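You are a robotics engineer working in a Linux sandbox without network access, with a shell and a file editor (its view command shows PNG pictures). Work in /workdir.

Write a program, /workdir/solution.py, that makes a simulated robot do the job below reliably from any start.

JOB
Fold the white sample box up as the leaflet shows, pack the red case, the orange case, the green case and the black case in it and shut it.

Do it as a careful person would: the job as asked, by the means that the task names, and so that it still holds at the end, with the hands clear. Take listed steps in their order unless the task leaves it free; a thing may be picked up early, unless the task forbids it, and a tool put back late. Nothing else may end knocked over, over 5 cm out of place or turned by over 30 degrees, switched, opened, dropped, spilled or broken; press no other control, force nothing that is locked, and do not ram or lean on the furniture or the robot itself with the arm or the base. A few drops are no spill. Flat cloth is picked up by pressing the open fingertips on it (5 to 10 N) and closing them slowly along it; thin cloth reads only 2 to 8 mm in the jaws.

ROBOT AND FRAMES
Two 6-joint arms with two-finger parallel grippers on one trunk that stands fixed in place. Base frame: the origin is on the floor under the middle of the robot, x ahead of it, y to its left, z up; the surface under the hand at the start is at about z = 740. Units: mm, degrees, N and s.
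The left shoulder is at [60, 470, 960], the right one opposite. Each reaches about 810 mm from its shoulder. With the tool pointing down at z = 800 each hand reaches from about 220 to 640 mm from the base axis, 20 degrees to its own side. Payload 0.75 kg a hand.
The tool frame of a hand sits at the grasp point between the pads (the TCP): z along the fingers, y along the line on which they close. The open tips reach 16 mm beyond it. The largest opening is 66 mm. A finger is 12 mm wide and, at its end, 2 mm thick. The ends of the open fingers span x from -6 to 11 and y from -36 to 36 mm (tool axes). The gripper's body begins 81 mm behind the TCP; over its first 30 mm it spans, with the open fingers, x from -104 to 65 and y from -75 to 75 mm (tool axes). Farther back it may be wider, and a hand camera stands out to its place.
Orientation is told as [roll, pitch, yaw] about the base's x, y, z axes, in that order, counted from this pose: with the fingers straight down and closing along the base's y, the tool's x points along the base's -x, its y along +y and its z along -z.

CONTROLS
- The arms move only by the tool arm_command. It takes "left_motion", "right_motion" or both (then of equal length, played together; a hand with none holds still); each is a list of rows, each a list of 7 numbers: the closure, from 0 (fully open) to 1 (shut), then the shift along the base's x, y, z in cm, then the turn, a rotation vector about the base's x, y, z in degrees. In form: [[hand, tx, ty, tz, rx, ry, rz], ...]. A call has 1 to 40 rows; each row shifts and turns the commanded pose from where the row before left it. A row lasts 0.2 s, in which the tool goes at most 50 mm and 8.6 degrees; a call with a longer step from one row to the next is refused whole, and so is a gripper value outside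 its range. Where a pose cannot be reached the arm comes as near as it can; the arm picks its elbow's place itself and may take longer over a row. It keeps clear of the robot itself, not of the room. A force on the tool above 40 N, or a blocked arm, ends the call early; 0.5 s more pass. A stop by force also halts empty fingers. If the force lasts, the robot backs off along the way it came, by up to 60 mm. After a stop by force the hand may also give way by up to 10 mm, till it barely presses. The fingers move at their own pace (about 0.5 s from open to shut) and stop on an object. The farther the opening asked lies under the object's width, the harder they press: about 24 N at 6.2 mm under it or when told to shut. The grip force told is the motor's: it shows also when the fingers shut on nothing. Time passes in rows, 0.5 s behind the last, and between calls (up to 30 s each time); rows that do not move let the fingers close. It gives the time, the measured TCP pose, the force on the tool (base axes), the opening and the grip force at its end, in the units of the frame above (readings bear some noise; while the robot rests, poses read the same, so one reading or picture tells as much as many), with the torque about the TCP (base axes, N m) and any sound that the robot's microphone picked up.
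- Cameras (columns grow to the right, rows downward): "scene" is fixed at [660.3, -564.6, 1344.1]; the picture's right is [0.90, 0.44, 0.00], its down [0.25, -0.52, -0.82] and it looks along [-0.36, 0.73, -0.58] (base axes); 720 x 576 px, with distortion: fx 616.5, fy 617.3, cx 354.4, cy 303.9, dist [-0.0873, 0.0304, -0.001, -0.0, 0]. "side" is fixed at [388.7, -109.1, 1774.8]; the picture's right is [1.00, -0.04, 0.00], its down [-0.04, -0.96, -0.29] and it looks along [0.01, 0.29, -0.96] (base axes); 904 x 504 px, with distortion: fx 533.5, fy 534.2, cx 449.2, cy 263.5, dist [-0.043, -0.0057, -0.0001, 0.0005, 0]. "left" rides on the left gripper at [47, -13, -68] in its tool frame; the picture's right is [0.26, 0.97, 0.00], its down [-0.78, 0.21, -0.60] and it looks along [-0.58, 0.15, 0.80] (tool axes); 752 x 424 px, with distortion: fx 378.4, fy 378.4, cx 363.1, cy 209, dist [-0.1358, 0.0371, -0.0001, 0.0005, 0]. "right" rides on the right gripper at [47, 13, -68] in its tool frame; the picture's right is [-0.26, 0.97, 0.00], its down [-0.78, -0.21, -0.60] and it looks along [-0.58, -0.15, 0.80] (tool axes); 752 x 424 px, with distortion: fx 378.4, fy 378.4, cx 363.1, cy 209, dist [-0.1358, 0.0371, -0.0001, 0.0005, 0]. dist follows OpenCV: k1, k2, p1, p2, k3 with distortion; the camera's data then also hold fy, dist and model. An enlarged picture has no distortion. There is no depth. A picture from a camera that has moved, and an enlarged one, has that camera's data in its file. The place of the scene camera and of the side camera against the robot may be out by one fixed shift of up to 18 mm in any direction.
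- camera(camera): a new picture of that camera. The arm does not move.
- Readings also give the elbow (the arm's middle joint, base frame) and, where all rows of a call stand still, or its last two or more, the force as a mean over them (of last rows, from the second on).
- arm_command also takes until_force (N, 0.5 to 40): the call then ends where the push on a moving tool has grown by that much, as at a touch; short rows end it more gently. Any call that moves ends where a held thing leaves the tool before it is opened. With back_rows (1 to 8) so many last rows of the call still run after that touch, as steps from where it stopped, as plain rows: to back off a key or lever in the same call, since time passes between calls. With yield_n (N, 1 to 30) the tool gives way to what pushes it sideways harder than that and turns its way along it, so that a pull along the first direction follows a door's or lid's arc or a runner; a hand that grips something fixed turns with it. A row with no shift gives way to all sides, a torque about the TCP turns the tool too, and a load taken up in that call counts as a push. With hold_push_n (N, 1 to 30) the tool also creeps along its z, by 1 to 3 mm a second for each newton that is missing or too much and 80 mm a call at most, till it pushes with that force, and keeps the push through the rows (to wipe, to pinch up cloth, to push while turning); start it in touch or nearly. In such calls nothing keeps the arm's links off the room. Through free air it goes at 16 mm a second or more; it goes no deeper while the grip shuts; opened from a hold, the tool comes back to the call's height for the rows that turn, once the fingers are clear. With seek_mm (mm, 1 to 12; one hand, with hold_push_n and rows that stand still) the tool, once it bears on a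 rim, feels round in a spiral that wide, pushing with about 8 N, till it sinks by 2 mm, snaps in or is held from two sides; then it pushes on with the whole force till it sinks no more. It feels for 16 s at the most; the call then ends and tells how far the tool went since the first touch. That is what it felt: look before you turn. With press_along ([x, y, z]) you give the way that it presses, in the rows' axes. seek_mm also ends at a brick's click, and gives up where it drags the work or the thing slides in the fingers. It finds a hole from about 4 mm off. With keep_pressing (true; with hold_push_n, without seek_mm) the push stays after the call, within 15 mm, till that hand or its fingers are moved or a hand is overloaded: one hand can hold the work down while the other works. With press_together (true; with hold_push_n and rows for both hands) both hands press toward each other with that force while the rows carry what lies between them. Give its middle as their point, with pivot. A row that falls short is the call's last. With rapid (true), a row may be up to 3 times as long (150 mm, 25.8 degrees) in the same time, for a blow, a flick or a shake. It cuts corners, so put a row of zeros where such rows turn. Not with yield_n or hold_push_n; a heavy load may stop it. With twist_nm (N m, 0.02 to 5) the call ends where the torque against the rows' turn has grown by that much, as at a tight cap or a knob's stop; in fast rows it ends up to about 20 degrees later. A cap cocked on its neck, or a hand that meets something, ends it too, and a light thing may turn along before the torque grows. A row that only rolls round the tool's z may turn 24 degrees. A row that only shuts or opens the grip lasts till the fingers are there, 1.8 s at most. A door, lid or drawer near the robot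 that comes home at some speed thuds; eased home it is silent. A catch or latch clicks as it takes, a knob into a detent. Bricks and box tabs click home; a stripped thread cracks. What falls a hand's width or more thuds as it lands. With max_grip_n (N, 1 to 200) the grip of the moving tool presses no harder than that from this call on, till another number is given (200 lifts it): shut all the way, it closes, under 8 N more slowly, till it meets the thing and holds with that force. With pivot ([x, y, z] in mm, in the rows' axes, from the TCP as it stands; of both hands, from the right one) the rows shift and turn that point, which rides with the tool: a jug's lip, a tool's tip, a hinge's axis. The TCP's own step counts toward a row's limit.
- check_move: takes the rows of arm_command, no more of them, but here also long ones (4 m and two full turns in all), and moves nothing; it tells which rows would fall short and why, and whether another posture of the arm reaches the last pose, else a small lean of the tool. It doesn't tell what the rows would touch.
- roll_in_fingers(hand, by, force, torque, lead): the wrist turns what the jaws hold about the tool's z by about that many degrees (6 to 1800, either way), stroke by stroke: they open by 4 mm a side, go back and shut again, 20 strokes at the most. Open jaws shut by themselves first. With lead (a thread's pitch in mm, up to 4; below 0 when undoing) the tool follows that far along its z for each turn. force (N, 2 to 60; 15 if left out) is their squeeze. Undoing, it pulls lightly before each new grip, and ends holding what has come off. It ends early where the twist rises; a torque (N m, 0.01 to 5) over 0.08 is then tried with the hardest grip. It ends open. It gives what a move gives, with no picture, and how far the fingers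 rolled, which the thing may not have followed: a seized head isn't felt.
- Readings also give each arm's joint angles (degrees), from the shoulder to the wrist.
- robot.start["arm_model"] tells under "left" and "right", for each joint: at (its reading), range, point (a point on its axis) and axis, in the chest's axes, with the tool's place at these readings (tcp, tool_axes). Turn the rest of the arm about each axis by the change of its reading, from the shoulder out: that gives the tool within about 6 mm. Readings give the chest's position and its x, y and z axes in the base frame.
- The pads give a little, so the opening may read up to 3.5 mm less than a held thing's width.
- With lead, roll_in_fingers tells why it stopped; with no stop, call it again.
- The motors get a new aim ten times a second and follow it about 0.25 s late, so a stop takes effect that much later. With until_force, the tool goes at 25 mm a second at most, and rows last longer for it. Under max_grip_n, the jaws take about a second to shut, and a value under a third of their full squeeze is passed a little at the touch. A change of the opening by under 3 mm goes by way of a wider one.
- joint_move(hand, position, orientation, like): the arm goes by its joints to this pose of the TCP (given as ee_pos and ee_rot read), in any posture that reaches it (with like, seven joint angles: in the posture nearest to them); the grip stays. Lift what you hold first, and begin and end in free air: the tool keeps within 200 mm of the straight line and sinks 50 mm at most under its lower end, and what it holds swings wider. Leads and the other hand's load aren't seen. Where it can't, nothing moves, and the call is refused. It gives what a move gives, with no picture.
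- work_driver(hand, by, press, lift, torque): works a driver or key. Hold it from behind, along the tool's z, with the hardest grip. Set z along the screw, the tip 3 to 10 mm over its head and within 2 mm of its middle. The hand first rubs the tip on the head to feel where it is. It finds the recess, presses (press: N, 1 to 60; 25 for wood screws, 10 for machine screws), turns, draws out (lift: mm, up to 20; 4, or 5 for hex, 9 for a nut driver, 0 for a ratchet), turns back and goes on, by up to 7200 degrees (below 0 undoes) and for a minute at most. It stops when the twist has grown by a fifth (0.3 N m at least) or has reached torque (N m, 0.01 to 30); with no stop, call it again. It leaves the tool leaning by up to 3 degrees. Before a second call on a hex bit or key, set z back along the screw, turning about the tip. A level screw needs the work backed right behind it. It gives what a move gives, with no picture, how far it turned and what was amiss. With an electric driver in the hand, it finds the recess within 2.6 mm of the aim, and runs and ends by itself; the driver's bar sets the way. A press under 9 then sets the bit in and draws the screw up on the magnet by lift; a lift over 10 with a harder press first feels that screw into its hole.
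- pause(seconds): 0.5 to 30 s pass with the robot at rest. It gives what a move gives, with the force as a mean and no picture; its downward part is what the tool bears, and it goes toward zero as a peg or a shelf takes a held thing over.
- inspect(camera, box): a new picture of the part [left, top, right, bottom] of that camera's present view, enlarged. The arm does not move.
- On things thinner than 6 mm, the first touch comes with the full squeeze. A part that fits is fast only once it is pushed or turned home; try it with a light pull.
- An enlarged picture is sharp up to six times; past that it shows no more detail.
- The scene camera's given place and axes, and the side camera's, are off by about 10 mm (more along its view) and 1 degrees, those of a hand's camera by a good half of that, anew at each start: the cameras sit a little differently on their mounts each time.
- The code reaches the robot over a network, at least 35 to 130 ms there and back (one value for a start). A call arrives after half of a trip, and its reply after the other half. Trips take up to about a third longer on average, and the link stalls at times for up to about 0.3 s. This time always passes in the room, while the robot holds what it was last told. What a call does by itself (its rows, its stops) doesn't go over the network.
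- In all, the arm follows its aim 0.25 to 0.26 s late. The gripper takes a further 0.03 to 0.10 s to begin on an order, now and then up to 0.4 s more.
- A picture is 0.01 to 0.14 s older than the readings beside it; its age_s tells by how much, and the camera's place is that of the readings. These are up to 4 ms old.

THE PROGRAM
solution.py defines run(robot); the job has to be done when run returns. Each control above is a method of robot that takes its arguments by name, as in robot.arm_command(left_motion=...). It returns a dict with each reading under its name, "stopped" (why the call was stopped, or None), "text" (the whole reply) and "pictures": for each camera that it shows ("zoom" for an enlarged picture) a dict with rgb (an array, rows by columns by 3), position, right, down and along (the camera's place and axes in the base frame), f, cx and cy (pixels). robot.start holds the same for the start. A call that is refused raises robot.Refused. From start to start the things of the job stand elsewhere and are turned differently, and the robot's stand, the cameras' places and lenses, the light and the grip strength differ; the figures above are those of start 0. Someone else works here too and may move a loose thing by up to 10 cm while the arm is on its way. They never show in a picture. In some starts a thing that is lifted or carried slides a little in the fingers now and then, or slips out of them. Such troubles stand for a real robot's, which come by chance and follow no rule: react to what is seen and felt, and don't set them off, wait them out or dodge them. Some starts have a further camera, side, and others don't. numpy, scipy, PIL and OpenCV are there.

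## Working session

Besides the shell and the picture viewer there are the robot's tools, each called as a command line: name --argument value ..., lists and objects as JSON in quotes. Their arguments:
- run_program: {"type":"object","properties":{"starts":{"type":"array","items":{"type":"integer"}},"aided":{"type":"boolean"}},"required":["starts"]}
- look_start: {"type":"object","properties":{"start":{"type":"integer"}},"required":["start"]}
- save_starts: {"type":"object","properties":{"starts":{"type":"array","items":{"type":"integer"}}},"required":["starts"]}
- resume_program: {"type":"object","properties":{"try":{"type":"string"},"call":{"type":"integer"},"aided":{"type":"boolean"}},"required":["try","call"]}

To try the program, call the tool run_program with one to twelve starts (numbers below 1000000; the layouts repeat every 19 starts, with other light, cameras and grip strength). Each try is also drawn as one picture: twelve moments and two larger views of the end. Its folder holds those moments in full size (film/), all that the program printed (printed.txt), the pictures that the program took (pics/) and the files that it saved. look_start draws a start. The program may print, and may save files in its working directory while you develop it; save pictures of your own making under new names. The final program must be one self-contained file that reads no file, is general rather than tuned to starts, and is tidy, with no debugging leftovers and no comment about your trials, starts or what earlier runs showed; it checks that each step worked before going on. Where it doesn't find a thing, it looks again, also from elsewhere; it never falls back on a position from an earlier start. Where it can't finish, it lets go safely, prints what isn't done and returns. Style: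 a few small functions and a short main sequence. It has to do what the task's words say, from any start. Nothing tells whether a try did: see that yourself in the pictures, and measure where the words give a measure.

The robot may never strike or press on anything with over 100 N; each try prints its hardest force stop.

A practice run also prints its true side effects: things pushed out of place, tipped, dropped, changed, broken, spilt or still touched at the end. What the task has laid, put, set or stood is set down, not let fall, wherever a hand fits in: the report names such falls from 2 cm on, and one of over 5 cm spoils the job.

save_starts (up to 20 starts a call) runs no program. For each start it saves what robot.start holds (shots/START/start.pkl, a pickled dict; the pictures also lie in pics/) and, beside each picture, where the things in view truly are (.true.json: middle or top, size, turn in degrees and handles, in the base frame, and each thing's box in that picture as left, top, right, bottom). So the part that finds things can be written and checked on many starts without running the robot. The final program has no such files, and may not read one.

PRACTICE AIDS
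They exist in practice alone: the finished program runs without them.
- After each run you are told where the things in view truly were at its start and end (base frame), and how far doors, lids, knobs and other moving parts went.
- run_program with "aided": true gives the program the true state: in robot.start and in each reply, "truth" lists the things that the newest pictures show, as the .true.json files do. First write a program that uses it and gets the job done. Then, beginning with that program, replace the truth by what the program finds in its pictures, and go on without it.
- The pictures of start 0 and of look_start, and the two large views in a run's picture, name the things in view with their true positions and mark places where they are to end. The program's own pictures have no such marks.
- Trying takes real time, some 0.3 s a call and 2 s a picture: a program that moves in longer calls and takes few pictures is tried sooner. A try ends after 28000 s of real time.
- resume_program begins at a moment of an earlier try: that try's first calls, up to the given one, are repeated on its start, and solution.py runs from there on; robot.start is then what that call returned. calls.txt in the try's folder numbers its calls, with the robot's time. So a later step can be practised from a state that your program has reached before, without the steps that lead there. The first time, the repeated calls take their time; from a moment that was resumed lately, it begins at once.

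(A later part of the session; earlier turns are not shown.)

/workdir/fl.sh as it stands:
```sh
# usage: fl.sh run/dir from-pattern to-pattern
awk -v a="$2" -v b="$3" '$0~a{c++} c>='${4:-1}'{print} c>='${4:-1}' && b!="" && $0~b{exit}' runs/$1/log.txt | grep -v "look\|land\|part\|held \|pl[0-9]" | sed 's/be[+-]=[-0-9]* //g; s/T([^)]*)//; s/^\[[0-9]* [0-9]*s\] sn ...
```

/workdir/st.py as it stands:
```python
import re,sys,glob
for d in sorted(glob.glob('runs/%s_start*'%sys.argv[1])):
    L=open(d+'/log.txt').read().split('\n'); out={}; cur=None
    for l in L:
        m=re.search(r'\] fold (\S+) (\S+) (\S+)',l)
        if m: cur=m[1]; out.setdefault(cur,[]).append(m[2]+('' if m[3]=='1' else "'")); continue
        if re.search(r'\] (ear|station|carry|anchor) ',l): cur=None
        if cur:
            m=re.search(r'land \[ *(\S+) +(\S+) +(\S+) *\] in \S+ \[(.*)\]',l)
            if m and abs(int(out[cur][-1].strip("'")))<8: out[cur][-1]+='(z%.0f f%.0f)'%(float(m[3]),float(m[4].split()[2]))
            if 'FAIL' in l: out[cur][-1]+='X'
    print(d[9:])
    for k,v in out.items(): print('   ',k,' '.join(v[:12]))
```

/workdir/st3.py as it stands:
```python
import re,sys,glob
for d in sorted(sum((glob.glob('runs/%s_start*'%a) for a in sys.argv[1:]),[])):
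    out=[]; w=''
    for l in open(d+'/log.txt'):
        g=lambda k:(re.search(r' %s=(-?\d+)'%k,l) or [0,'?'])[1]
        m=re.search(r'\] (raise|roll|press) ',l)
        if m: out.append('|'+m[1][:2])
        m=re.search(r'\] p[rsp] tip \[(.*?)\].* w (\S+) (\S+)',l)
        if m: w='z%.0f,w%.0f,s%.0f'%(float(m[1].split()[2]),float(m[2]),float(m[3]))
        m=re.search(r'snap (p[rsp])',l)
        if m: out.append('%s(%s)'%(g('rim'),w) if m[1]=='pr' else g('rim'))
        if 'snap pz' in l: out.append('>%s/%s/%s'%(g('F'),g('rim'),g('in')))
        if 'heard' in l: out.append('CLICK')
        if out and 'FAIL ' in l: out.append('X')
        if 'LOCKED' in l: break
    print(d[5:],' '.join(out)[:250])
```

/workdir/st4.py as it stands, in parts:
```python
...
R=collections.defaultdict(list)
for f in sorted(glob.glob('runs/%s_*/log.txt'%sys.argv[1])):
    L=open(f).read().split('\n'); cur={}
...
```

```bash
cd /workdir; grep -H CHEAT runs/073_*/log.txt | cut -c1-220 | sed 's/runs\/073_start//; s/\/log.txt//'; echo; grep -H "adrift\|reset" runs/073_*/log.txt | cut -c1-150 | sed 's/runs\/073_start//; s/\/log.txt//' | head -60
```

```text
76:[251 567s] CHEAT ['inner'] T(376 184 741 y44 t0) s+=80 s-=86 fe+=84 fe-=85 be+=88 be-=85 F=40 rim=26 in=10
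77:[553 1052s] CHEAT  ['flap'] T(432 54 741 y7 t0) s+=88 s-=90 be+=84 be-=85 rim=79 w+=94 w-=89 flap=25
77:[565 1073s] CHEAT  ['flap'] T(432 52 741 y7 t0) s+=88 s-=90 be+=84 be-=85 in=100 w+=94 w-=89 flap=50
77:[671 1238s] CHEAT  ['flap'] T(427 39 741 y6 t0) s+=89 s-=90 be+=87 be-=86 rim=79 bk=52 lid=56 w+=92 w-=89 flap=-6
77:[699 1283s] CHEAT  ['lid', 'back'] T(441 35 741 y3 t0) s+=88 s-=90 be+=87 be-=86 rim=78 bk=52 lid=56 w+=90 w-=89 flap=-5
78:[157 364s] CHEAT  ['back ear-'] T(392 199 741 y52 t0) s+=75 s-=80 fe+=82 fe-=-24 be+=87 be-=86
78:[244 533s] CHEAT ['inner'] T(381 163 741 y45 t0) s+=87 s-=89 fe+=82 fe-=86 be+=86 be-=86 rim=6 in=14
78:[255 561s] CHEAT  ['inner', 'rim'] T(378 166 741 y45 t0) s+=84 s-=89 fe+=84 fe-=86 be+=86 be-=86 F=43 rim=8 in=26
78:[306 628s] CHEAT  ['inner', 'rim'] T(388 161 742 y45 t0) s+=87 s-=88 fe+=85 fe-=86 be+=75 be-=85 F=52 rim=35 in=70
78:[356 698s] CHEAT  ['inner', 'rim'] T(397 155 742 y45 t0) s+=87 s-=88 fe+=85 fe-=86 be+=75 be-=85 F=52 rim=34 in=71
78:[392 753s] CHEAT  ['inner', 'rim'] T(379 163 741 y45 t0) s+=86 s-=90 fe+=84 fe-=87 be+=75 be-=85 F=52 rim=22 in=71
78:[420 797s] CHEAT  ['inner', 'rim'] T(377 166 741 y46 t0) s+=86 s-=89 fe+=84 fe-=86 be+=75 be-=85 F=52 rim=21 in=76
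78:[468 862s] CHEAT  ['inner', 'rim'] T(390 155 742 y46 t0) s+=86 s-=90 fe+=84 fe-=87 be+=75 be-=85 F=52 rim=34 in=76
78:[529 937s] CHEAT  ['inner', 'rim'] T(391 150 742 y44 t0) s+=86 s-=88 fe+=84 fe-=86 be+=75 be-=85 F=52 rim=35 in=76
78:[567 989s] CHEAT  ['inner', 'rim'] T(380 164 741 y45 t0) s+=86 s-=87 fe+=84 fe-=86 be+=75 be-=85 F=52 rim=20 in=76
78:[627 1064s] CHEAT  ['rim'] T(390 154 742 y45 t0) s+=86 s-=89 fe+=84 fe-=87 be+=75 be-=85 F=52 rim=35 in=76
78:[677 1130s] CHEAT  ['inner', 'rim'] T(400 140 742 y45 t0) s+=87 s-=90 fe+=85 fe-=87 be+=75 be-=84 F=52 rim=35 in=76
78:[711 1174s] CHEAT  ['inner', 'rim'] T(375 167 741 y45 t0) s+=86 s-=90 fe+=84 fe-=87 be+=75 be-=84 F=52 rim=30 in=76
78:[739 1217s] CHEAT  ['inner', 'rim'] T(373 172 741 y46 t0) s+=86 s-=90 fe+=84 fe-=87 be+=75 be-=84 F=52 rim=23 in=76
78:[767 1264s] CHEAT  ['inner', 'rim'] T(370 177 741 y47 t0) s+=86 s-=90 fe+=84 fe-=87 be+=75 be-=84 F=52 rim=22 in=76
78:[824 1336s] CHEAT  ['inner', 'rim'] T(395 154 742 y45 t0) s+=87 s-=89 fe+=85 fe-=86 be+=75 be-=84 F=52 rim=32 in=76
78:[883 1414s] CHEAT  ['inner', 'rim'] T(392 153 742 y45 t0) s+=86 s-=89 fe+=84 fe-=87 be+=75 be-=84 F=52 rim=33 in=76
78:[921 1471s] CHEAT  ['inner', 'rim'] T(382 165 742 y46 t0) s+=86 s-=90 fe+=84 fe-=87 be+=75 be-=84 F=52 rim=20 in=76
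79:[211 471s] CHEAT  ['inner'] T(369 208 742 y66 t0) s+=90 s-=79 fe+=82 fe-=86 be+=87 be-=88 rim=3 in=17
79:[270 583s] CHEAT  ['inner', 'rim'] T(376 185 742 y45 t0) s+=86 s-=88 fe+=83 fe-=86 be+=87 be-=88 F=44 rim=6 in=26
79:[297 626s] CHEAT  ['inner', 'rim'] T(374 191 741 y46 t0) s+=87 s-=88 fe+=85 fe-=86 be+=87 be-=88 F=52 rim=28 in=71
79:[348 693s] CHEAT  ['inner', 'rim'] T(384 183 741 y46 t0) s+=90 s-=89 fe+=87 fe-=86 be+=87 be-=88 F=52 rim=35 in=72
79:[399 764s] CHEAT  ['inner', 'rim'] T(392 172 741 y45 t0) s+=90 s-=89 fe+=87 fe-=86 be+=86 be-=87 F=52 rim=33 in=73
79:[474 862s] CHEAT ['inner', 'rim'] T(380 180 741 y46 t0) s+=89 s-=89 fe+=87 fe-=86 be+=86 be-=87 F=52 rim=34 in=73
79:[582 1012s] CHEAT ['rim'] T(379 181 741 y45 t0) s+=89 s-=89 fe+=87 fe-=86 be+=85 be-=87 F=52 rim=36 in=73
79:[698 1177s] CHEAT  ['inner', 'rim'] T(400 169 741 y44 t0) s+=89 s-=89 fe+=87 fe-=86 be+=82 be-=87 F=52 rim=22 in=73
79:[746 1240s] CHEAT  ['inner', 'rim'] T(410 162 741 y44 t0) s+=89 s-=89 fe+=87 fe-=86 be+=82 be-=87 F=52 rim=30 in=73
79:[774 1285s] CHEAT  ['inner', 'rim'] T(408 168 741 y45 t0) s+=89 s-=89 fe+=87 fe-=86 be+=82 be-=87 F=52 rim=20 in=73
79:[822 1350s] CHEAT  ['rim'] T(418 160 741 y44 t0) s+=89 s-=89 fe+=87 fe-=86 be+=82 be-=87 F=52 rim=31 in=73
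79:[860 1405s] CHEAT  ['inner', 'rim'] T(394 167 741 y46 t0) s+=89 s-=89 fe+=87 fe-=86 be+=82 be-=87 F=52 rim=22 in=73
79:[908 1469s] CHEAT  ['inner', 'rim'] T(404 158 742 y46 t0) s+=89 s-=89 fe+=87 fe-=86 be+=82 be-=86 F=52 rim=32 in=73
79:[958 1536s] CHEAT  ['inner', 'rim'] T(413 148 741 y45 t0) s+=89 s-=89 fe+=87 fe-=86 be+=82 be-=86 F=52 rim=32 in=73
81:[332 668s] CHEAT  ['inner', 'rim'] T(342 198 742 y45 t0) s+=78 s-=83 fe+=83 fe-=84 be+=86 be-=87 F=48 rim=11 in=16
81:[403 778s] CHEAT  ['rim'] T(353 200 742 y45 t0) s+=79 s-=84 fe+=83 fe-=84 be+=77 be-=87 F=54 rim=36 in=71
81:[415 794s] CHEAT ['front ear+'] T(355 199 741 y45 t0) s+=79 s-=84 fe+=83 fe-=84 be+=77 be-=87 F=54 rim=36 in=71
81:[453 845s] CHEAT  ['inner', 'rim'] T(368 193 742 y46 t0) s+=79 s-=84 fe+=83 fe-=84 be+=77 be-=86 F=54 rim=35 in=71
81:[511 930s] CHEAT  ['rim'] T(357 186 741 y44 t0) s+=79 s-=84 fe+=84 fe-=85 be+=70 be-=86 F=54 rim=36 in=72
81:[589 1035s] CHEAT ['rim', 'inner'] T(343 194 741 y45 t0) s+=79 s-=84 fe+=83 fe-=85 be+=71 be-=86 F=53 rim=37 in=72
81:[642 1109s] CHEAT ['rim', 'inner'] T(342 196 741 y45 t0) s+=79 s-=84 fe+=84 fe-=85 be+=71 be-=86 F=53 rim=37 in=72
81:[681 1170s] CHEAT  ['rim'] T(355 188 742 y45 t0) s+=79 s-=84 fe+=83 fe-=85 be+=71 be-=86 F=54 rim=37 in=72
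81:[739 1249s] CHEAT  ['inner', 'rim', 'front'] T(368 178 741 y45 t0) s+=79 s-=84 fe+=84 fe-=85 be+=71 be-=86 F=54 rim=37 in=72
81:[808 1346s] CHEAT ['inner', 'rim'] T(362 175 741 y45 t0) s+=79 s-=84 fe+=84 fe-=85 be+=72 be-=86 F=53 rim=36 in=72
81:[850 1406s] CHEAT  ['inner', 'rim', 'front'] T(363 171 742 y42 t0) s+=79 s-=84 fe+=83 fe-=85 be+=72 be-=86 F=49 rim=33 in=63
81:[900 1473s] CHEAT  ['rim'] T(377 155 741 y43 t0) s+=79 s-=84 fe+=84 fe-=85 be+=72 be-=86 F=54 rim=37 in=72
81:[980 1583s] CHEAT ['inner', 'rim'] T(362 175 741 y45 t0) s+=79 s-=84 fe+=84 fe-=85 be+=72 be-=86 F=53 rim=36 in=72
81:[1035 1663s] CHEAT ['inner', 'rim'] T(362 176 741 y45 t0) s+=79 s-=84 fe+=84 fe-=84 be+=72 be-=86 F=53 rim=37 in=72
82:[241 514s] CHEAT ['inner'] T(372 159 741 y25 t0) s+=83 s-=80 fe+=82 fe-=84 be+=87 be-=73 rim=5 in=13
82:[254 550s] CHEAT  ['inner', 'rim'] T(368 163 742 y24 t0) s+=81 s-=79 fe+=83 fe-=84 be+=87 be-=73 F=49 rim=9 in=16
82:[280 589s] CHEAT  ['inner', 'rim', 'side+'] T(367 169 742 y23 t0) s+=78 s-=77 fe+=83 fe-=84 be+=83 be-=73 F=53 rim=19 in=17
82:[308 632s] CHEAT  ['side+'] T(364 178 742 y23 t0) s+=78 s-=78 fe+=83 fe-=84 be+=83 be-=73 F=54 rim=20 in=17
82:[340 674s] CHEAT  ['inner', 'rim', 'front'] T(373 167 741 y25 t0) s+=81 s-=80 fe+=83 fe-=84 be+=83 be-=73 F=54 rim=20 in=24
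82:[364 713s] CHEAT  ['inner', 'rim', 'front'] T(371 173 742 y25 t0) s+=81 s-=80 fe+=83 fe-=84 be+=83 be-=73 F=54 rim=20 in=30
82:[391 757s] CHEAT  ['inner', 'rim'] T(372 178 742 y26 t0) s+=82 s-=80 fe+=83 fe-=84 be+=83 be-=73 F=54 rim=29 in=68
82:[412 785s] CHEAT ['front ear+'] T(374 160 741 y25 t0) s+=83 s-=80 fe+=83 fe-=84 be+=83 be-=73 F=54 rim=29 in=68
82:[466 862s] CHEAT ['rim', 'inner', 'front ear-'] T(375 159 741 y25 t0) s+=83 s-=80 fe+=83 fe-=84 be+=83 be-=72 F=54 rim=35 in=71
82:[525 946s] CHEAT ['inner', 'rim'] T(393 62 741 y25 t0) s+=83 s-=80 fe+=83 fe-=84 be+=83 be-=72 F=54 rim=35 in=71
82:[571 1013s] CHEAT ['inner', 'rim'] T(403 56 741 y24 t0) s+=82 s-=80 fe+=83 fe-=84 be+=83 be-=72 F=54 rim=35 in=71
82:[628 1088s] CHEAT ['inner', 'rim'] T(395 56 741 y25 t0) s+=83 s-=80 fe+=83 fe-=84 be+=81 be-=72 F=54 rim=35 in=71
82:[664 1136s] CHEAT  ['inner', 'rim'] T(405 48 742 y25 t0) s+=82 s-=80 fe+=83 fe-=84 be+=79 be-=72 F=54 rim=35 in=71
82:[685 1161s] CHEAT ['front ear-'] T(397 59 741 y26 t0) s+=83 s-=80 fe+=83 fe-=84 be+=79 be-=72 F=54 rim=35 in=71
82:[743 1239s] CHEAT ['inner', 'rim'] T(394 60 741 y25 t0) s+=83 s-=80 fe+=83 fe-=84 be+=79 be-=72 F=54 rim=35 in=71
82:[781 1290s] CHEAT  ['inner', 'rim'] T(400 48 741 y24 t0) s+=82 s-=80 fe+=83 fe-=84 be+=79 be-=72 F=54 rim=36 in=71
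82:[793 1305s] CHEAT ['front ear+'] T(401 47 741 y24 t0) s+=82 s-=80 fe+=83 fe-=84 be+=79 be-=72 F=54 rim=36 in=71
82:[829 1354s] CHEAT  ['side+'] T(404 38 742 y24 t0) s+=82 s-=80 fe+=83 fe-=84 be+=77 be-=72 F=54 rim=36 in=71
82:[852 1384s] CHEAT ['front ear+', 'inner', 'rim'] T(392 59 741 y26 t0) s+=83 s-=80 fe+=83 fe-=84 be+=77 be-=72 F=54 rim=36 in=71
82:[906 1453s] CHEAT ['inner', 'rim'] T(391 61 741 y25 t0) s+=83 s-=80 fe+=83 fe-=84 be+=77 be-=72 F=54 rim=36 in=71
84:[238 508s] CHEAT  ['inner', 'rim'] T(368 214 742 y84 t0) s+=90 s-=75 fe+=84 fe-=85 be+=86 be-=86 rim=5 in=41
84:[317 651s] CHEAT  ['inner', 'rim'] T(372 186 742 y45 t0) s+=88 s-=81 fe+=85 fe-=85 be+=86 be-=86 F=47 rim=5 in=31
84:[367 721s] CHEAT  ['inner', 'rim'] T(383 173 742 y45 t0) s+=88 s-=82 fe+=86 fe-=85 be+=85 be-=86 F=52 rim=34 in=70
84:[444 818s] CHEAT ['inner', 'rim'] T(375 187 741 y45 t0) s+=90 s-=82 fe+=87 fe-=85 be+=85 be-=86 F=52 rim=35 in=71
84:[482 873s] CHEAT  ['rim'] T(393 175 741 y45 t0) s+=91 s-=82 fe+=88 fe-=85 be+=85 be-=86 F=52 rim=35 in=71
84:[556 974s] CHEAT ['inner', 'rim'] T(376 189 741 y45 t0) s+=90 s-=81 fe+=87 fe-=85 be+=85 be-=86 F=52 rim=36 in=71
84:[572 1004s] CHEAT  ['inner', 'rim'] T(374 195 741 y46 t0) s+=90 s-=82 fe+=87 fe-=85 be+=85 be-=86 F=52 rim=28 in=71
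84:[624 1076s] CHEAT  ['inner', 'rim'] T(384 184 742 y47 t0) s+=91 s-=82 fe+=88 fe-=85 be+=85 be-=86 F=52 rim=34 in=72
84:[673 1138s] CHEAT  ['rim'] T(395 174 742 y47 t0) s+=91 s-=82 fe+=88 fe-=85 be+=85 be-=86 F=52 rim=34 in=72
84:[737 1220s] CHEAT  ['rim'] T(399 93 741 y45 t0) s+=90 s-=82 fe+=87 fe-=85 be+=85 be-=85 F=52 rim=34 in=72
84:[813 1322s] CHEAT ['inner', 'rim'] T(392 108 741 y45 t0) s+=90 s-=82 fe+=87 fe-=85 be+=85 be-=85 F=52 rim=35 in=72
84:[869 1400s] CHEAT ['inner', 'rim'] T(396 106 741 y46 t0) s+=89 s-=81 fe+=87 fe-=85 be+=85 be-=85 F=52 rim=36 in=72
84:[884 1429s] CHEAT  ['inner', 'rim'] T(392 112 742 y46 t0) s+=90 s-=82 fe+=87 fe-=85 be+=85 be-=85 F=52 rim=26 in=72
84:[934 1493s] CHEAT  ['rim'] T(401 99 742 y46 t0) s+=90 s-=82 fe+=88 fe-=85 be+=83 be-=85 F=52 rim=34 in=72
84:[961 1536s] CHEAT  ['inner', 'rim'] T(398 105 741 y47 t0) s+=91 s-=82 fe+=88 fe-=85 be+=83 be-=85 F=52 rim=27 in=72
84:[1013 1606s] CHEAT  ['rim'] T(407 96 741 y47 t0) s+=91 s-=81 fe+=88 fe-=85 be+=83 be-=85 F=52 rim=34 in=72
84:[1068 1676s] CHEAT  ['rim'] T(406 94 742 y45 t0) s+=91 s-=82 fe+=88 fe-=85 be+=83 be-=85 F=52 rim=33 in=72
85:[276 558s] CHEAT  ['inner'] T(359 225 742 y30 t0) s+=79 s-=79 fe+=83 fe-=86 be+=87 be-=85 rim=2 in=18
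85:[346 676s] CHEAT  ['inner'] T(359 180 742 y34 t0) s+=86 s-=88 fe+=84 fe-=86 be+=86 be-=85 F=48 rim=5 in=23
85:[379 722s] CHEAT  ['inner', 'rim'] T(356 186 741 y34 t0) s+=86 s-=87 fe+=84 fe-=86 be+=86 be-=84 F=51 rim=13 in=74
85:[411 772s] CHEAT  ['inner', 'rim'] T(353 191 741 y35 t0) s+=89 s-=89 fe+=86 fe-=86 be+=86 be-=84 F=52 rim=14 in=78
85:[449 826s] CHEAT  ['inner', 'rim'] T(365 181 742 y37 t0) s+=88 s-=89 fe+=86 fe-=86 be+=85 be-=84 F=52 rim=15 in=79
85:[479 872s] CHEAT  ['inner', 'rim'] T(363 187 741 y38 t0) s+=89 s-=89 fe+=86 fe-=86 be+=85 be-=84 F=52 rim=12 in=79
85:[507 916s] CHEAT  ['inner', 'rim'] T(360 193 741 y39 t0) s+=89 s-=89 fe+=86 fe-=86 be+=85 be-=84 F=52 rim=19 in=79
85:[545 970s] CHEAT  ['inner', 'rim'] T(366 186 741 y36 t0) s+=88 s-=89 fe+=86 fe-=86 be+=83 be-=84 F=52 rim=15 in=79
85:[575 1016s] CHEAT  ['inner', 'rim'] T(364 191 741 y36 t0) s+=88 s-=89 fe+=86 fe-=86 be+=83 be-=84 F=52 rim=14 in=79
85:[619 1078s] CHEAT  ['inner', 'rim'] T(362 162 742 y37 t0) s+=89 s-=89 fe+=86 fe-=86 be+=83 be-=84 F=52 rim=23 in=79
85:[646 1120s] CHEAT  ['inner', 'rim'] T(362 167 741 y39 t0) s+=89 s-=89 fe+=86 fe-=87 be+=83 be-=84 F=52 rim=18 in=79
85:[673 1164s] CHEAT  ['inner', 'rim'] T(361 171 741 y39 t0) s+=88 s-=89 fe+=86 fe-=86 be+=83 be-=84 F=52 rim=18 in=79
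85:[701 1208s] CHEAT  ['inner', 'rim'] T(361 173 741 y41 t0) s+=89 s-=89 fe+=86 fe-=86 be+=81 be-=84 F=52 rim=28 in=79
85:[760 1285s] CHEAT  ['inner', 'rim'] T(367 158 742 y32 t0) s+=89 s-=89 fe+=86 fe-=86 be+=81 be-=84 F=52 rim=35 in=78
85:[810 1349s] CHEAT  ['inner', 'rim'] T(383 146 742 y32 t0) s+=89 s-=89 fe+=86 fe-=86 be+=79 be-=84 F=52 rim=35 in=79
85:[868 1427s] CHEAT  ['inner', 'rim'] T(376 148 742 y36 t0) s+=89 s-=89 fe+=86 fe-=87 be+=79 be-=84 F=52 rim=32 in=79
85:[929 1507s] CHEAT  ['inner', 'rim'] T(381 144 742 y35 t0) s+=89 s-=89 fe+=86 fe-=87 be+=76 be-=83 F=52 rim=32 in=79
89:[304 640s] CHEAT ['inner', 'rim'] T(376 167 741 y24 t0) s+=84 s-=84 fe+=83 fe-=84 be+=86 be-=84 F=50 rim=6 in=16
89:[315 658s] CHEAT  ['inner', 'rim'] T(375 173 741 y24 t0) s+=84 s-=84 fe+=83 fe-=84 be+=86 be-=84 F=53 rim=23 in=25
89:[370 734s] CHEAT ['inner', 'rim'] T(377 170 741 y23 t0) s+=86 s-=85 fe+=84 fe-=84 be+=78 be-=83 F=53 rim=35 in=71
89:[417 799s] CHEAT ['inner', 'rim'] T(386 159 741 y22 t0) s+=86 s-=85 fe+=84 fe-=84 be+=78 be-=83 F=53 rim=36 in=71
89:[525 946s] CHEAT ['inner', 'rim'] T(382 162 741 y26 t0) s+=86 s-=85 fe+=84 fe-=84 be+=78 be-=83 F=52 rim=39 in=71
89:[580 1020s] CHEAT ['back ear+', 'inner', 'rim'] T(379 165 741 y26 t0) s+=86 s-=85 fe+=84 fe-=84 be+=70 be-=83 F=52 rim=39 in=72
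89:[634 1087s] CHEAT ['inner'] T(389 151 741 y25 t0) s+=86 s-=85 fe+=85 fe-=84 be+=70 be-=83 F=53 rim=40 in=72
89:[682 1149s] CHEAT ['inner', 'rim'] T(401 133 741 y25 t0) s+=86 s-=85 fe+=84 fe-=84 be+=70 be-=83 F=53 rim=40 in=72
89:[721 1197s] CHEAT  ['inner', 'rim'] T(418 113 742 y26 t0) s+=86 s-=85 fe+=84 fe-=84 be+=71 be-=83 F=53 rim=40 in=72
89:[798 1297s] CHEAT ['inner'] T(400 144 741 y25 t0) s+=86 s-=85 fe+=84 fe-=84 be+=71 be-=83 F=52 rim=40 in=72
89:[834 1343s] CHEAT  ['inner', 'rim'] T(418 125 742 y25 t0) s+=86 s-=85 fe+=84 fe-=84 be+=71 be-=82 F=53 rim=40 in=72
89:[1001 1565s] CHEAT  ['inner', 'rim'] T(412 125 742 y25 t0) s+=86 s-=85 fe+=85 fe-=84 be+=71 be-=82 F=53 rim=43 in=72
92:[280 533s] CHEAT  ['front ear-'] T(391 250 741 y80 t0) s+=73 s-=83 fe+=82 fe-=67 be+=85 be-=88
92:[379 735s] CHEAT lost ['rim', 'inner', 'front'] T(378 90 742 y46 t0) s+=88 s-=88 fe+=90 fe-=90 be+=85 be-=88 F=90 rim=77 in=102
93:[688 1231s] CHEAT lost ['back'] T(432 65 741 y4 t0) s+=90 s-=90 fe+=90 fe-=90 be+=85 be-=79 F=89 rim=94 in=85
94:[160 370s] CHEAT  ['front ear-'] T(384 226 741 y31 t0) s+=75 s-=80 fe+=82 fe-=66 be+=87 be-=86
94:[308 629s] CHEAT  ['inner', 'rim'] T(386 161 741 y33 t0) s+=85 s-=81 fe+=83 fe-=84 be+=86 be-=85 F=52 rim=38 in=68
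94:[358 697s] CHEAT  ['inner', 'rim'] T(392 150 741 y33 t0) s+=85 s-=81 fe+=83 fe-=84 be+=86 be-=85 F=52 rim=38 in=69
94:[415 766s] CHEAT  ['inner', 'rim'] T(391 155 742 y35 t0) s+=85 s-=81 fe+=83 fe-=84 be+=85 be-=85 F=52 rim=38 in=70
94:[467 835s] CHEAT  ['inner', 'rim'] T(399 143 741 y34 t0) s+=85 s-=81 fe+=83 fe-=84 be+=85 be-=85 F=52 rim=38 in=70
94:[524 907s] CHEAT  ['inner', 'rim'] T(392 155 742 y34 t0) s+=85 s-=81 fe+=83 fe-=84 be+=85 be-=85 F=52 rim=40 in=70
94:[573 970s] CHEAT  ['inner', 'rim'] T(403 145 742 y34 t0) s+=85 s-=81 fe+=84 fe-=84 be+=85 be-=85 F=52 rim=41 in=70
94:[632 1042s] CHEAT  ['inner', 'rim'] T(394 150 741 y35 t0) s+=85 s-=81 fe+=83 fe-=84 be+=85 be-=84 F=52 rim=42 in=70
94:[660 1077s] CHEAT ['front ear+'] T(406 120 741 y35 t0) s+=85 s-=81 fe+=83 fe-=84 be+=85 be-=84 F=51 rim=42 in=70

76:[1 6s]   adrift right [-1.3  0.2  5.6  0.6 -0.7  0.1]
76:[2 7s]   reset [-0.3  0.9  1.4  0.2  0.1 -0.3]
76:[3 9s]   adrift left [-1.6  1.5  2.8 -0.2 -0.3 -0.1]
76:[4 9s]   reset [ 0.1  1.4  4.1 -0.2 -0.5  0.2]
76:[36 74s]   adrift left [-1.4 -0.5  1.5  0.1  0.1  0.1]
76:[37 75s]   reset [0.7 1.4 1.5 0.1 0.4 0.3]
76:[85 212s]   adrift left [ 1.  -2.7  2.4  0.1  0.1 -0.5]
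76:[86 212s]   reset [ 1.3 -2.5  3.5  0.1  0.1 -0.5]
76:[127 310s]   adrift left [ 0.8 -2.1  1.   0.1  0.5  0.4]
76:[128 311s]   reset [ 2.7 -1.8  3.2  0.  -0.   0.1]
76:[137 331s]   adrift left [ 0.9 -0.6  3.1 -0.5 -0.4  0.4]
76:[138 332s]   reset [ 2.  -1.1  2.6 -0.6 -0.7  0.3]
76:[156 373s]   adrift left [-1.5 -0.1  1.6  0.3 -0.1 -0.1]
76:[157 374s]   reset [ 1.2 -1.4  0.9 -0.2 -0.3  0.1]
76:[214 495s]   adrift right [-0.1 -0.7 -2.9 -0.   0.4 -0.1]
76:[215 496s]   reset [-1.2 -3.1 -3.6 -0.3  0.7 -0.4]
76:[399 759s]   adrift left [ 3.5 -2.6  7.  -0.6 -1.  -0. ]
76:[400 760s]   reset [ 2.9 -3.6  7.4 -0.5 -1.  -0.1]
76:[573 1039s]   adrift left [ 1.  -0.3  2.6  0.4 -0.2  0.1]
76:[574 1040s]   reset [ 0.8 -1.6  3.8  0.2 -0.1  0.2]
76:[604 1091s]   adrift right [ -34.5   36.  -119.3    0.2    0.9    4. ]
76:[605 1092s]   reset [ -34.7   35.  -119.3    0.     0.9    4. ]
76:[612 1099s]   adrift right [-32.9  22.  -96.3  -0.4   1.    3.8]
76:[613 1100s]   reset [-33.5  22.4 -96.   -0.4   1.1   3.8]
76:[620 1108s]   adrift right [-31.5  14.8 -79.2  -1.6   1.1   3.6]
76:[621 1108s]   reset [-31.9  15.2 -78.4  -1.6   1.2   3.5]
76:[633 1122s]   adrift right [-3.5 -0.3 -7.  -0.5  0.8  0. ]
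76:[634 1123s]   reset [ 1.9  2.6 -2.9  0.1  0.1  0. ]
77:[1 5s]   adrift right [-3.  -2.   2.   0.3 -0.5 -0.2]
77:[2 6s]   reset [-0.8 -1.   0.1 -0.   0.1 -0.2]
77:[3 8s]   adrift left [-0.8  1.2  5.8 -0.8  0.3 -0.3]
77:[4 9s]   reset [-1.7 -0.6  0.1  0.2  0.5  0. ]
77:[198 448s]   adrift left [ 1.1 -2.6  6.  -1.1 -0.  -0.1]
77:[199 449s]   reset [ 0.3  1.   2.3 -0.8 -0.2  0.1]
77:[209 471s]   adrift left [ 2.  -1.2  5.2  0.5  0.7  0.3]
77:[210 471s]   reset [ 1.6 -2.8  4.7 -0.3 -0.1  0.3]
77:[238 528s]   adrift right [ 1.5  0.5 -4.4  0.4  0.2 -0.2]
77:[239 529s]   reset [ 0.8 -1.2 -3.6  0.1  0.5 -0.5]
77:[264 584s]   adrift right [ 0.7 -1.4  5.6  0.3 -0.1 -0.1]
77:[265 585s]   reset [ 4.1  1.1  3.3  0.1 -0.7 -0.1]
77:[268 590s]   adrift left [ 0.7 -0.5  4.3 -0.2  0.1 -0.5]
77:[269 591s]   reset [-0.4  1.3  0.2  0.   0.1  0.4]
77:[530 998s]   adrift left [ 1.7 -1.   3.7 -0.2 -0.9 -0.2]
77:[531 999s]   reset [ 0.  -0.2  0.6 -0.   0.1 -0.1]
77:[568 1081s]   adrift right [ -37.2   36.8 -109.7    1.3    1.6    2.8]
77:[569 1081s]   reset [ -37.2   36.8 -109.7    1.3    1.6    2.8]
77:[591 1122s]   adrift right [ -20.7    7.8 -102.9    0.2   -1.1    1.6]
77:[592 1123s]   reset [-6.   3.8 -2.1 -0.2  0.1  0.5]
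77:[690 1273s]   adrift right [ 5.  -1.7  5.1 -0.2  0.1  0.4]
77:[691 1274s]   reset [ 5.8  2.1  1.  -0.  -0.3 -0.1]
77:[692 1277s]   adrift left [ 3.6 -1.9  5.  -0.5 -0.7 -0.1]
77:[693 1278s]   reset [ 3.8 -2.6  4.5 -0.8 -0.2  0.7]
78:[1 6s]   adrift right [-2.  -1.3  3.7  0.6 -0.5 -0. ]
78:[2 7s]   reset [-1.5  0.3  1.3  0.3  0.2  0. ]
78:[3 9s]   adrift left [ 0.5 -1.3  2.  -0.7 -0.1 -0.3]
78:[4 10s]   reset [-0.6 -2.2  2.5 -0.3 -0.3  0.3]
78:[73 152s]   adrift left [-2.5 -1.8  1.8 -0.7  0.5  0. ]
78:[74 153s]   reset [ 0.  -0.7  3.  -0.7  0.3 -0.1]
78:[158 368s]   adrift left [-0.2 -1.6  2.4  0.1 -0.2 -0.7]
78:[159 368s]   reset [-0.7 -2.   0.9 -0.  -0.  -0.7]
```

```bash
cd /workdir; python3 st3.py 071 073; python3 st.py 073 | cut -c1-260
```

```text
071_start58 
071_start59 |ra >45/31/1 |ro 70(z4,w8,s24) 65 62 60 >52/38/69 |ro 15(z14,w39,s30) >52/22/70 |ro 58(z3,w8,s34) 59 60 60 >52/30/72 |ro 58(z3,w8,s27) 59 60 60 >52/30/72 |ro 58(z3,w8,s32) 59 60 60 >52/31/72 |ro 26(z2,w30,s31) >52/30/72 |ro 58(z2,w8,s28) 60 60 59 >51
071_start61 |ra >47/28/1 |ro 73(z6,w8,s24) CLICK 80 >89/80/99
071_start64 |ra >47/31/? |ro 91(z9,w21,s27) >52/53/61 |ro 71(z3,w8,s24) 74 76 76 >90/78/101 |pr CLICK 83 >89/84/95
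071_start66 |ra >45/27/3 |ro 96(z7,w25,s25) >51/55/33 |ro 74(z4,w17,s18) >52/54/63 |ro 72(z4,w8,s28) CLICK 81 >89/80/99
071_start67 |ra >50/27/1 |ro 72(z6,w8,s21) CLICK 80 >89/80/99
071_start68 |ra >48/31/? |ro 72(z3,w8,s33) CLICK 81 >89/80/99
071_start69 |ra >47/29/2 |ro 72(z4,w9,s17) 75 77 X >90/77/102 |pr CLICK 81 >89/82/97
071_start70 |ra >50/28/1 |ro 91(z10,w21,s26) >52/54/44 |ro 71(z4,w9,s34) CLICK 80 >89/80/99
071_start71 |ra >48/29/? |ro X >54/36/1 |ro 69(z4,w8,s33) 64 62 61 >54/34/66 |ro X >54/34/67 |ro X >54/34/68 |ro X >54/34/67 |ro X >54/33/66 |ro X >54/33/68 |ro X >54/32/66 |ro X >54/33/66 |ro X >54/34/66 |ro X >54/28/66 |ro X >54/23/70 |ro X >54/29/67 |ro X >54
071_start72 |ra >47/31/? |ro 78(z8,w18,s22) >89/78/100 |pr CLICK 86 >89/88/92
071_start75 |ra >48/29/1 |ro 71(z3,w8,s25) CLICK 80 >89/80/99
073_start76 |ra >40/26/10 |ro 95(z7,w24,s19) >50/54/40 |ro 72(z4,w8,s19) |pr 80 83 83 >89/84/95 |pr 88 >89/90/89 |pr 91 >89/92/88 |pr 92 >89/93/86
073_start77 |ra >48/28/? |ro 70(z5,w8,s33) |pr CLICK 80 >89/79/100
073_start78 |ra >43/8/26 |ro 58(z5,w8,s30) |pr 63 62 60 >52/35/70 |ro 57(z4,w9,s31) |pr 61 60 60 >52/34/71 |ro 16(z15,w39,s27) >52/22/71 |ro 13(z3,w29,s27) >52/21/76 |ro 55(z3,w10,s19) |pr 64 59 60 >52/34/76 |ro 57(z3,w9,s28) |pr 62 60 59 >52/35/76 |ro 6(z3,w36,
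073_start79 |ra >44/6/26 |ro 47(z4,w14,s26) >52/28/71 |ro 58(z4,w9,s25) |pr 63 60 60 >52/35/72 |ro 58(z4,w9,s25) |pr 62 60 59 >52/33/73 |ro 58(z4,w9,s23) |pr 61 59 59 >52/34/73 |ro 58(z4,w9,s22) |pr 64 60 59 >52/36/73 |ro 58(z4,w8,s22) |pr 64 61 60 >52/36/73 |ro
073_start81 |ra >48/11/16 |ro X >53/19/16 |ro 62(z3,w8,s33) |pr 64 60 60 >54/36/71 |ro 59(z3,w8,s29) |pr 63 60 60 >54/35/71 |ro 58(z3,w8,s30) |pr 61 60 60 >54/36/72 |ro 58(z3,w8,s33) |pr 65 61 60 >54/37/72 |ro 59(z2,w9,s26) |pr 61 60 60 >54/37/72 |ro 59(z3,w8,s2
073_start82 |ra >49/9/16 |ro X >53/19/17 |ro X >54/20/17 |ro X >54/20/24 |ro X >54/20/30 |ro 43(z24,w19,s24) >54/29/68 |ro 57(z4,w10,s18) |pr 62 60 60 >54/35/71 |ro 58(z4,w9,s28) |pr 62 60 60 >54/35/71 |ro 59(z4,w8,s23) |pr 61 60 60 >54/35/71 |ro 59(z4,w8,s22) |
073_start84 |ra >47/5/31 |ro 58(z11,w8,s18) |pr 61 60 60 >52/34/70 |ro 58(z3,w9,s21) |pr 62 60 60 >52/35/71 |ro 58(z3,w9,s21) |pr 63 60 60 >52/35/71 |ro 58(z3,w9,s21) |pr 62 60 60 >52/36/71 |ro 16(z10,w38,s17) >52/28/71 |ro 58(z3,w8,s21) |pr 61 60 60 >52/34/72 |
073_start85 |ra >48/5/23 |ro 29(z4,w24,s28) >51/13/74 |ro 28(z4,w20,s26) >52/14/78 |ro 27(z4,w20,s28) >52/15/79 |ro 4(z15,w36,s25) >52/12/79 |ro 30(z4,w19,s24) >52/19/79 |ro 5(z16,w38,s31) >52/15/79 |ro 4(z12,w34,s28) >52/14/79 |ro 41(z4,w16,s25) >52/23/79 |ro 1
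073_start89 |ra >50/6/16 |ro X >53/23/25 |ro 59(z10,w8,s23) |pr 63 60 60 >53/35/71 |ro 58(z3,w9,s21) |pr 64 60 60 >53/36/71 |ro 59(z3,w8,s21) |pr 69 62 62 >53/39/72 |ro 60(z3,w9,s16) |pr 65 64 62 >53/39/72 |ro 60(z3,w8,s23) |pr 65 63 62 >53/39/72 |ro 60(z3,w8,s2
073_start92 |ra >45/31/3 |ro 96(z10,w24,s29) >90/77/102 |pr CLICK 90 >89/90/89
073_start93 |ra >46/31/1 |ro 97(z10,w24,s24) >51/56/32 |ro 71(z4,w8,s22) |pr 80 80 80 >89/80/99 |pr 92 >89/92/87 |pr 93 >89/93/86 |pr 94 >89/94/85
073_start94 |ra >46/29/1 |ro 69(z4,w8,s30) |pr 69 64 64 >52/38/68 |ro 62(z4,w8,s18) |pr 64 66 70 >52/38/69 |ro 62(z4,w9,s18) |pr 62 63 63 >52/38/70 |ro 61(z3,w9,s24) |pr 62 63 63 >52/38/70 |ro 61(z4,w8,s26) |pr 72 70 64 >52/40/70 |ro 63(z4,w8,s26) |pr 72 71 66 >
start76
    side- 0'(z2 f17) 20' 49'
    side+ 0(z2 f20) 15 35
    rim 0'(z0 f18)
    wing+ 0(z2 f18) 19 59
    wing- 0'(z1 f20) 7'(z1 f19) 34' 77'X
    flap 0(z1 f22) 30XXXX
start77
    side- 0'(z1 f17) 24' 41'
    side+ 0(z2 f21) 19 36
    rim 0'(z2 f20) 10'
    wing+ 0(z1 f19) 29 80
    wing- 0'(z1 f19) 30' 76'X 85'
    flap 0(z-0 f16) 25
start78
    side+ 0(z1 f20) 18 43
    side- 0'(z2 f18) 12' 31' 64'
    rim 0(z1 f16)
start79
    side+ 0(z1 f20) 3(z0 f18)X 25 61
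    side- 0'(z0 f17) 22' 55'
    rim 0(z-0 f17)
start81
    side+ 0(z1 f18) 20 46X
    side- 0'(z1 f20) 15'X 27' 58'
    rim 0(z0 f18)
start82
    side- 0'(z3 f31) 16' 37'
    side+ 0(z0 f17) 20 41
    rim 0'(z2 f18)
start84
    side+ 0(z1 f19) 25 60
    side- 0'(z2 f24) 17' 35'
    rim 0(z-0 f17) 12
start85
    side- 0'(z2 f19) 19' 33' 66'
    side+ 0(z-0 f18) 21 58
    rim 0'(z-0 f16)
start89
    side- 0'(z2 f26) 4'(z2 f16) 20' 50'
    side+ 0(z2 f19) 13 32 62
    rim 0'(z-0 f15)
start92
    side+ 0(z4 f26) 0(z1 f23) 20 39
    side- 0'(z0 f18) 22' 40'
    rim 0(z0 f19)
start93
    side+ 0'(z2 f16) 21' 54'X 76'
    side- 0(z1 f19) 21 50
    rim 0(z1 f21) 12
    wing+ 0(z-1 f18) 23 84
    wing- 0'(z1 f22) 32'
    flap 0(z1 f25) 31XX
start94
    side- 0'(z1 f19) 1'(z1 f17) 17' 40'
    side+ 0(z0 f17) 18 37
    rim 0'(z-0 f15) 9'
```

```bash
cd /workdir; awk '/^\[5(5[0-9]|[6-9][0-9]) |^\[6[0-9][0-9] /' runs/073_start77/log.txt | grep -v "land\|held\|closed" | sed 's/be[+-]=[-0-9]* //g; s/s[+-]=[-0-9]* //g; s/  */ /g' | cut -c1-210 | head -90
```

```text
[550 1047s] look left 0.55 E(434 66 y7) flap~59 | T(432 54 741 y7 t0) in=100 w+=94 w-=89 flap=25
[550 1047s] look left 0.55 E(434 66 y7) flap~59 | T(432 54 741 y7 t0) in=100 w+=94 w-=89 flap=25
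[552 1052s] look left 0.52 E(435 66 y7) flap~44 | T(432 54 741 y7 t0) rim=79 w+=94 w-=89 flap=25
[553 1052s] CHEAT ['flap'] T(432 54 741 y7 t0) rim=79 w+=94 w-=89 flap=25
[555 1055s] look left 0.55 E(435 57 y7) | T(432 54 741 y7 t0) fe+=90 fe-=90 F=89 rim=79 in=100
[555 1055s] fold flap 25 1
[560 1069s] part 94 [ -2. -15.1 1.3] w 31.1/38.6 sq 0
[563 1073s] look side 0.64 E(435 64 y7) flap~69 | T(432 52 741 y7 t0) in=100 w+=94 w-=89 flap=50
[564 1073s] look left 0.63 E(435 64 y7) flap~69 | T(432 52 741 y7 t0) in=100 w+=94 w-=89 flap=50
[565 1073s] CHEAT ['flap'] T(432 52 741 y7 t0) in=100 w+=94 w-=89 flap=50
[567 1077s] look left 0.63 E(436 56 y7) | T(432 52 741 y7 t0) fe+=90 fe-=90 F=89 rim=79 in=100
[568 1081s] adrift right [ -37.2 36.8 -109.7 1.3 1.6 2.8]
[569 1081s] reset [ -37.2 36.8 -109.7 1.3 1.6 2.8]
[572 1084s] anchor tip [ 73.8 -39.9 196.7] err [ 35.8 -30.9 177.7] f [ -4. -17. -7.] w 0.3 22.8
[577 1098s] lift tip [-82.4 76.8 116.3] err [ 0.1 -1.3 0.5] f [-13. 19. 0.] w 2.0 32.7
[579 1098s] snap lift T(439 31 756 y9 t12) fe-=90 bk=14 lid=56 w+=94 w-=88 flap=50
[585 1115s] rest tip [-83. 144.1 170.7] err [-0.5 -1.7 0.8] f [ 0. 0. -9.] w 35.8 0.0
[587 1115s] snap rest T(430 47 741 y6 t0) fe+=90 rim=79 lid=24 w+=94 w-=89 flap=50
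[588 1115s] look side 0.21 E(441 79 y-1) lid~51 bk~80 | T(430 47 741 y6 t0) fe+=90 rim=79 lid=24 w+=94 w-=89 flap=50
[590 1119s] look left 0.73 E(434 49 y7) | T(430 47 741 y6 t0) fe+=90 rim=79 in=100 lid=24 w-=89 flap=50
[591 1122s] adrift right [ -20.7 7.8 -102.9 0.2 -1.1 1.6]
[592 1123s] reset [-6. 3.8 -2.1 -0.2 0.1 0.5]
[595 1127s] anchor tip [35.2 -6.9 19.3] err [-2.8 2.1 0.3] f [-4. -0. 12.] w 0.3 23.1
[599 1139s] lift tip [-82.3 78.7 110. ] err [ 0.1 0.6 -5.8] f [-14. 24. -5.] w 1.7 33.6
[601 1139s] snap lift T(429 47 743 y7 t1) fe+=90 F=89 rim=79 in=100 bk=70 lid=21 w-=90
[607 1157s] rest tip [-82.3 144. 170. ] err [ 0.2 -1.8 0.1] f [-2. 0. -8.] w 35.9 0.0
[609 1157s] snap rest T(428 47 741 y6 t0) fe+=90 fe-=90 F=89 rim=79 in=100 lid=18 w-=89 flap=46
[610 1157s] look side 0.63 E(431 51 y6) | T(428 47 741 y6 t0) fe+=90 fe-=90 F=89 rim=79 in=100 lid=18 w-=89 flap=46
[611 1157s] look left 0.57 E(431 51 y6) | T(428 47 741 y6 t0) fe+=90 fe-=90 F=89 rim=79 in=100 lid=18 w-=89 flap=46
[611 1157s] tuck 3.9 1 50 [ 91.9 264. ]
[613 1166s] look right 0.41 E(431 49 y6) | T(428 47 741 y6 t0) fe+=90 fe-=90 F=89 rim=79 in=100 lid=18 w-=89 flap=46
[618 1177s] o5 tip [ -8.3 82.1 117.8] err [ 3.7 0.1 -1.1] f [-10. 7. 4.] w 10.2 0.0
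[620 1177s] snap o5 T(428 47 741 y6 t0) fe+=90 fe-=90 F=89 rim=79 in=100 lid=42 w+=94 w-=89 flap=46
[623 1182s] over tip [-8.1 43.1 60. ] err [0. 0. 0.] f [ 1. 3. 30.] w 58.6 0.1
[625 1182s] snap over T(429 45 741 y6 t0) fe+=90 fe-=90 F=90 rim=79 in=100 bk=91 lid=56 flap=46
[626 1184s] t5 tip [-11.8 -81.8 91.7] err [ 0.2 -1.8 -0.3] f [-11. -9. 4.] w 0.3 23.3
[628 1184s] snap t5 T(429 44 741 y6 t0) fe-=90 F=89 rim=79 in=100 bk=91 lid=56 w-=89 flap=46
[634 1191s] t tip [-10.4 -57.1 64.1] err [0. 0. 0.] f [ -6. -19. -10.] w 0.3 23.1
[636 1191s] snap t T(431 44 741 y6 t0) fe-=90 F=89 rim=79 in=100 bk=91 lid=55 w-=89 flap=71
[641 1196s] t tip [-10.5 -56.2 56.9] err [ 1.5 -3.7 -3.1] f [ 6. -4. -10.] w 0.3 22.9
[643 1196s] snap t T(431 42 741 y6 t0) fe+=90 fe-=90 F=89 rim=79 in=100 bk=91 lid=58 flap=77
[648 1201s] t tip [-11.8 -55. 47.9] err [0. 0. 0.] f [ 5. -1. -8.] w 0.3 22.8
[650 1201s] snap t T(433 41 741 y6 t0) fe+=90 fe-=90 F=89 rim=79 in=100 bk=91 lid=61 flap=80
[651 1204s] tucked tip [-5.4 40.5 56.3] err [0. 0. 0.] f [-5. 13. 28.] w 60.7 1.6
[653 1204s] snap tucked T(426 43 741 y6 t0) rim=79 bk=88 lid=91 w+=92 w-=89 flap=-8
[654 1206s] home tip [-12.9 42.4 31.8] err [-0.9 -1.4 0.5] f [ 8. -3. 17.] w 61.1 2.6
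[656 1206s] snap home T(428 41 741 y6 t0) rim=79 bk=88 lid=91 w+=92 w-=89 flap=-18
[659 1223s] up tip [-14.2 100.8 170.8] err [-2.2 -1.7 -0.6] f [-2. -1. -8.] w 65.8 0.1
[661 1223s] snap up T(427 39 741 y6 t0) fe+=90 fe-=90 F=89 rim=79 in=100 bk=52 lid=56 w+=92 w-=89 flap=-6
[666 1233s] strip [ 6.9 7.1 8.5 24.2 25.1] table 20 80 T(427 39 741 y6 t0) fe-=90 rim=79 bk=52 lid=56 w+=92 w-=89 flap=-6
[667 1233s] look side 0.65 E(430 43 y7) flap~48 lid~-4 bk~92 | T(427 39 741 y6 t0) fe-=90 rim=79 bk=52 lid=56 w+=92 w-=89 flap=-6
[668 1233s] look left 0.29 E(430 43 y7) flap~48 lid~-4 bk~93 | T(427 39 741 y6 t0) fe-=90 rim=79 bk=52 lid=56 w+=92 w-=89 flap=-6
[668 1233s] look left 0.53 E(430 43 y7) flap~49 lid~49 | T(427 39 741 y6 t0) fe-=90 rim=79 bk=52 lid=56 w+=92 w-=89 flap=-6
[670 1238s] look left 0.56 E(430 43 y7) flap~48 | T(427 39 741 y6 t0) rim=79 bk=52 lid=56 w+=92 w-=89 flap=-6
[671 1238s] CHEAT ['flap'] T(427 39 741 y6 t0) rim=79 bk=52 lid=56 w+=92 w-=89 flap=-6
[673 1242s] look left 0.28 E(430 47 y8) | T(427 39 741 y6 t0) fe-=90 rim=79 in=100 bk=52 lid=56 w+=92 w-=89 flap=-6
[673 1242s] tuck 3.9 1 50 [ 91.3 263.6]
[675 1248s] look right 0.41 E(430 42 y8) | T(427 39 741 y6 t0) fe+=90 fe-=90 F=89 rim=79 in=100 lid=56 w+=92 w-=89 flap=-6
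[682 1260s] o5 tip [-10.8 81. 119. ] err [ 1.2 -1. 0.1] f [-10. 7. 2.] w 10.2 0.1
[684 1260s] snap o5 T(427 39 741 y6 t0) fe+=90 fe-=90 F=89 rim=79 in=100 lid=56 w+=92 w-=89 flap=-6
[685 1262s] !! stopped in row 10 (left hand): the force on the tool passed its limit at 40 N (the readings are from after the stop); the commanded pose is now the measured one
[685 1262s] FAIL the left arm was stopped in row 10 (left hand): the force on the tool passed its limit at 40 N (the readings are from after the stop); the commanded pose is now the measured one
[690 1273s] adrift right [ 5. -1.7 5.1 -0.2 0.1 0.4]
[691 1274s] reset [ 5.8 2.1 1. -0. -0.3 -0.1]
[692 1277s] adrift left [ 3.6 -1.9 5. -0.5 -0.7 -0.1]
[693 1278s] reset [ 3.8 -2.6 4.5 -0.8 -0.2 0.7]
[694 1278s] strip [ 7. 7.3 8.7 24.3 26.3] table 20 80 T(441 35 741 y3 t0) fe-=90 rim=78 bk=52 lid=56 w+=90 w-=89 flap=-5
[695 1278s] look side 0.62 E(444 65 y4) flap~-13 lid~48 bk~68 | T(441 35 741 y3 t0) fe-=90 rim=78 bk=52 lid=56 w+=90 w-=89 flap=-5
[696 1278s] look left 0.29 E(445 65 y4) flap~-12 lid~44 bk~71 | T(441 35 741 y3 t0) fe-=90 rim=78 bk=52 lid=56 w+=90 w-=89 flap=-5
[696 1278s] look left 0.21 E(444 65 y4) flap~-13 bk~72 | T(441 35 741 y3 t0) fe-=90 rim=78 bk=52 lid=56 w+=90 w-=89 flap=-5
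[698 1283s] look left 0.62 E(444 65 y4) flap~-13 lid~36 bk~74 | T(441 35 741 y3 t0) rim=78 bk=52 lid=56 w+=90 w-=89 flap=-5
[699 1283s] CHEAT ['lid', 'back'] T(441 35 741 y3 t0) rim=78 bk=52 lid=56 w+=90 w-=89 flap=-5
```

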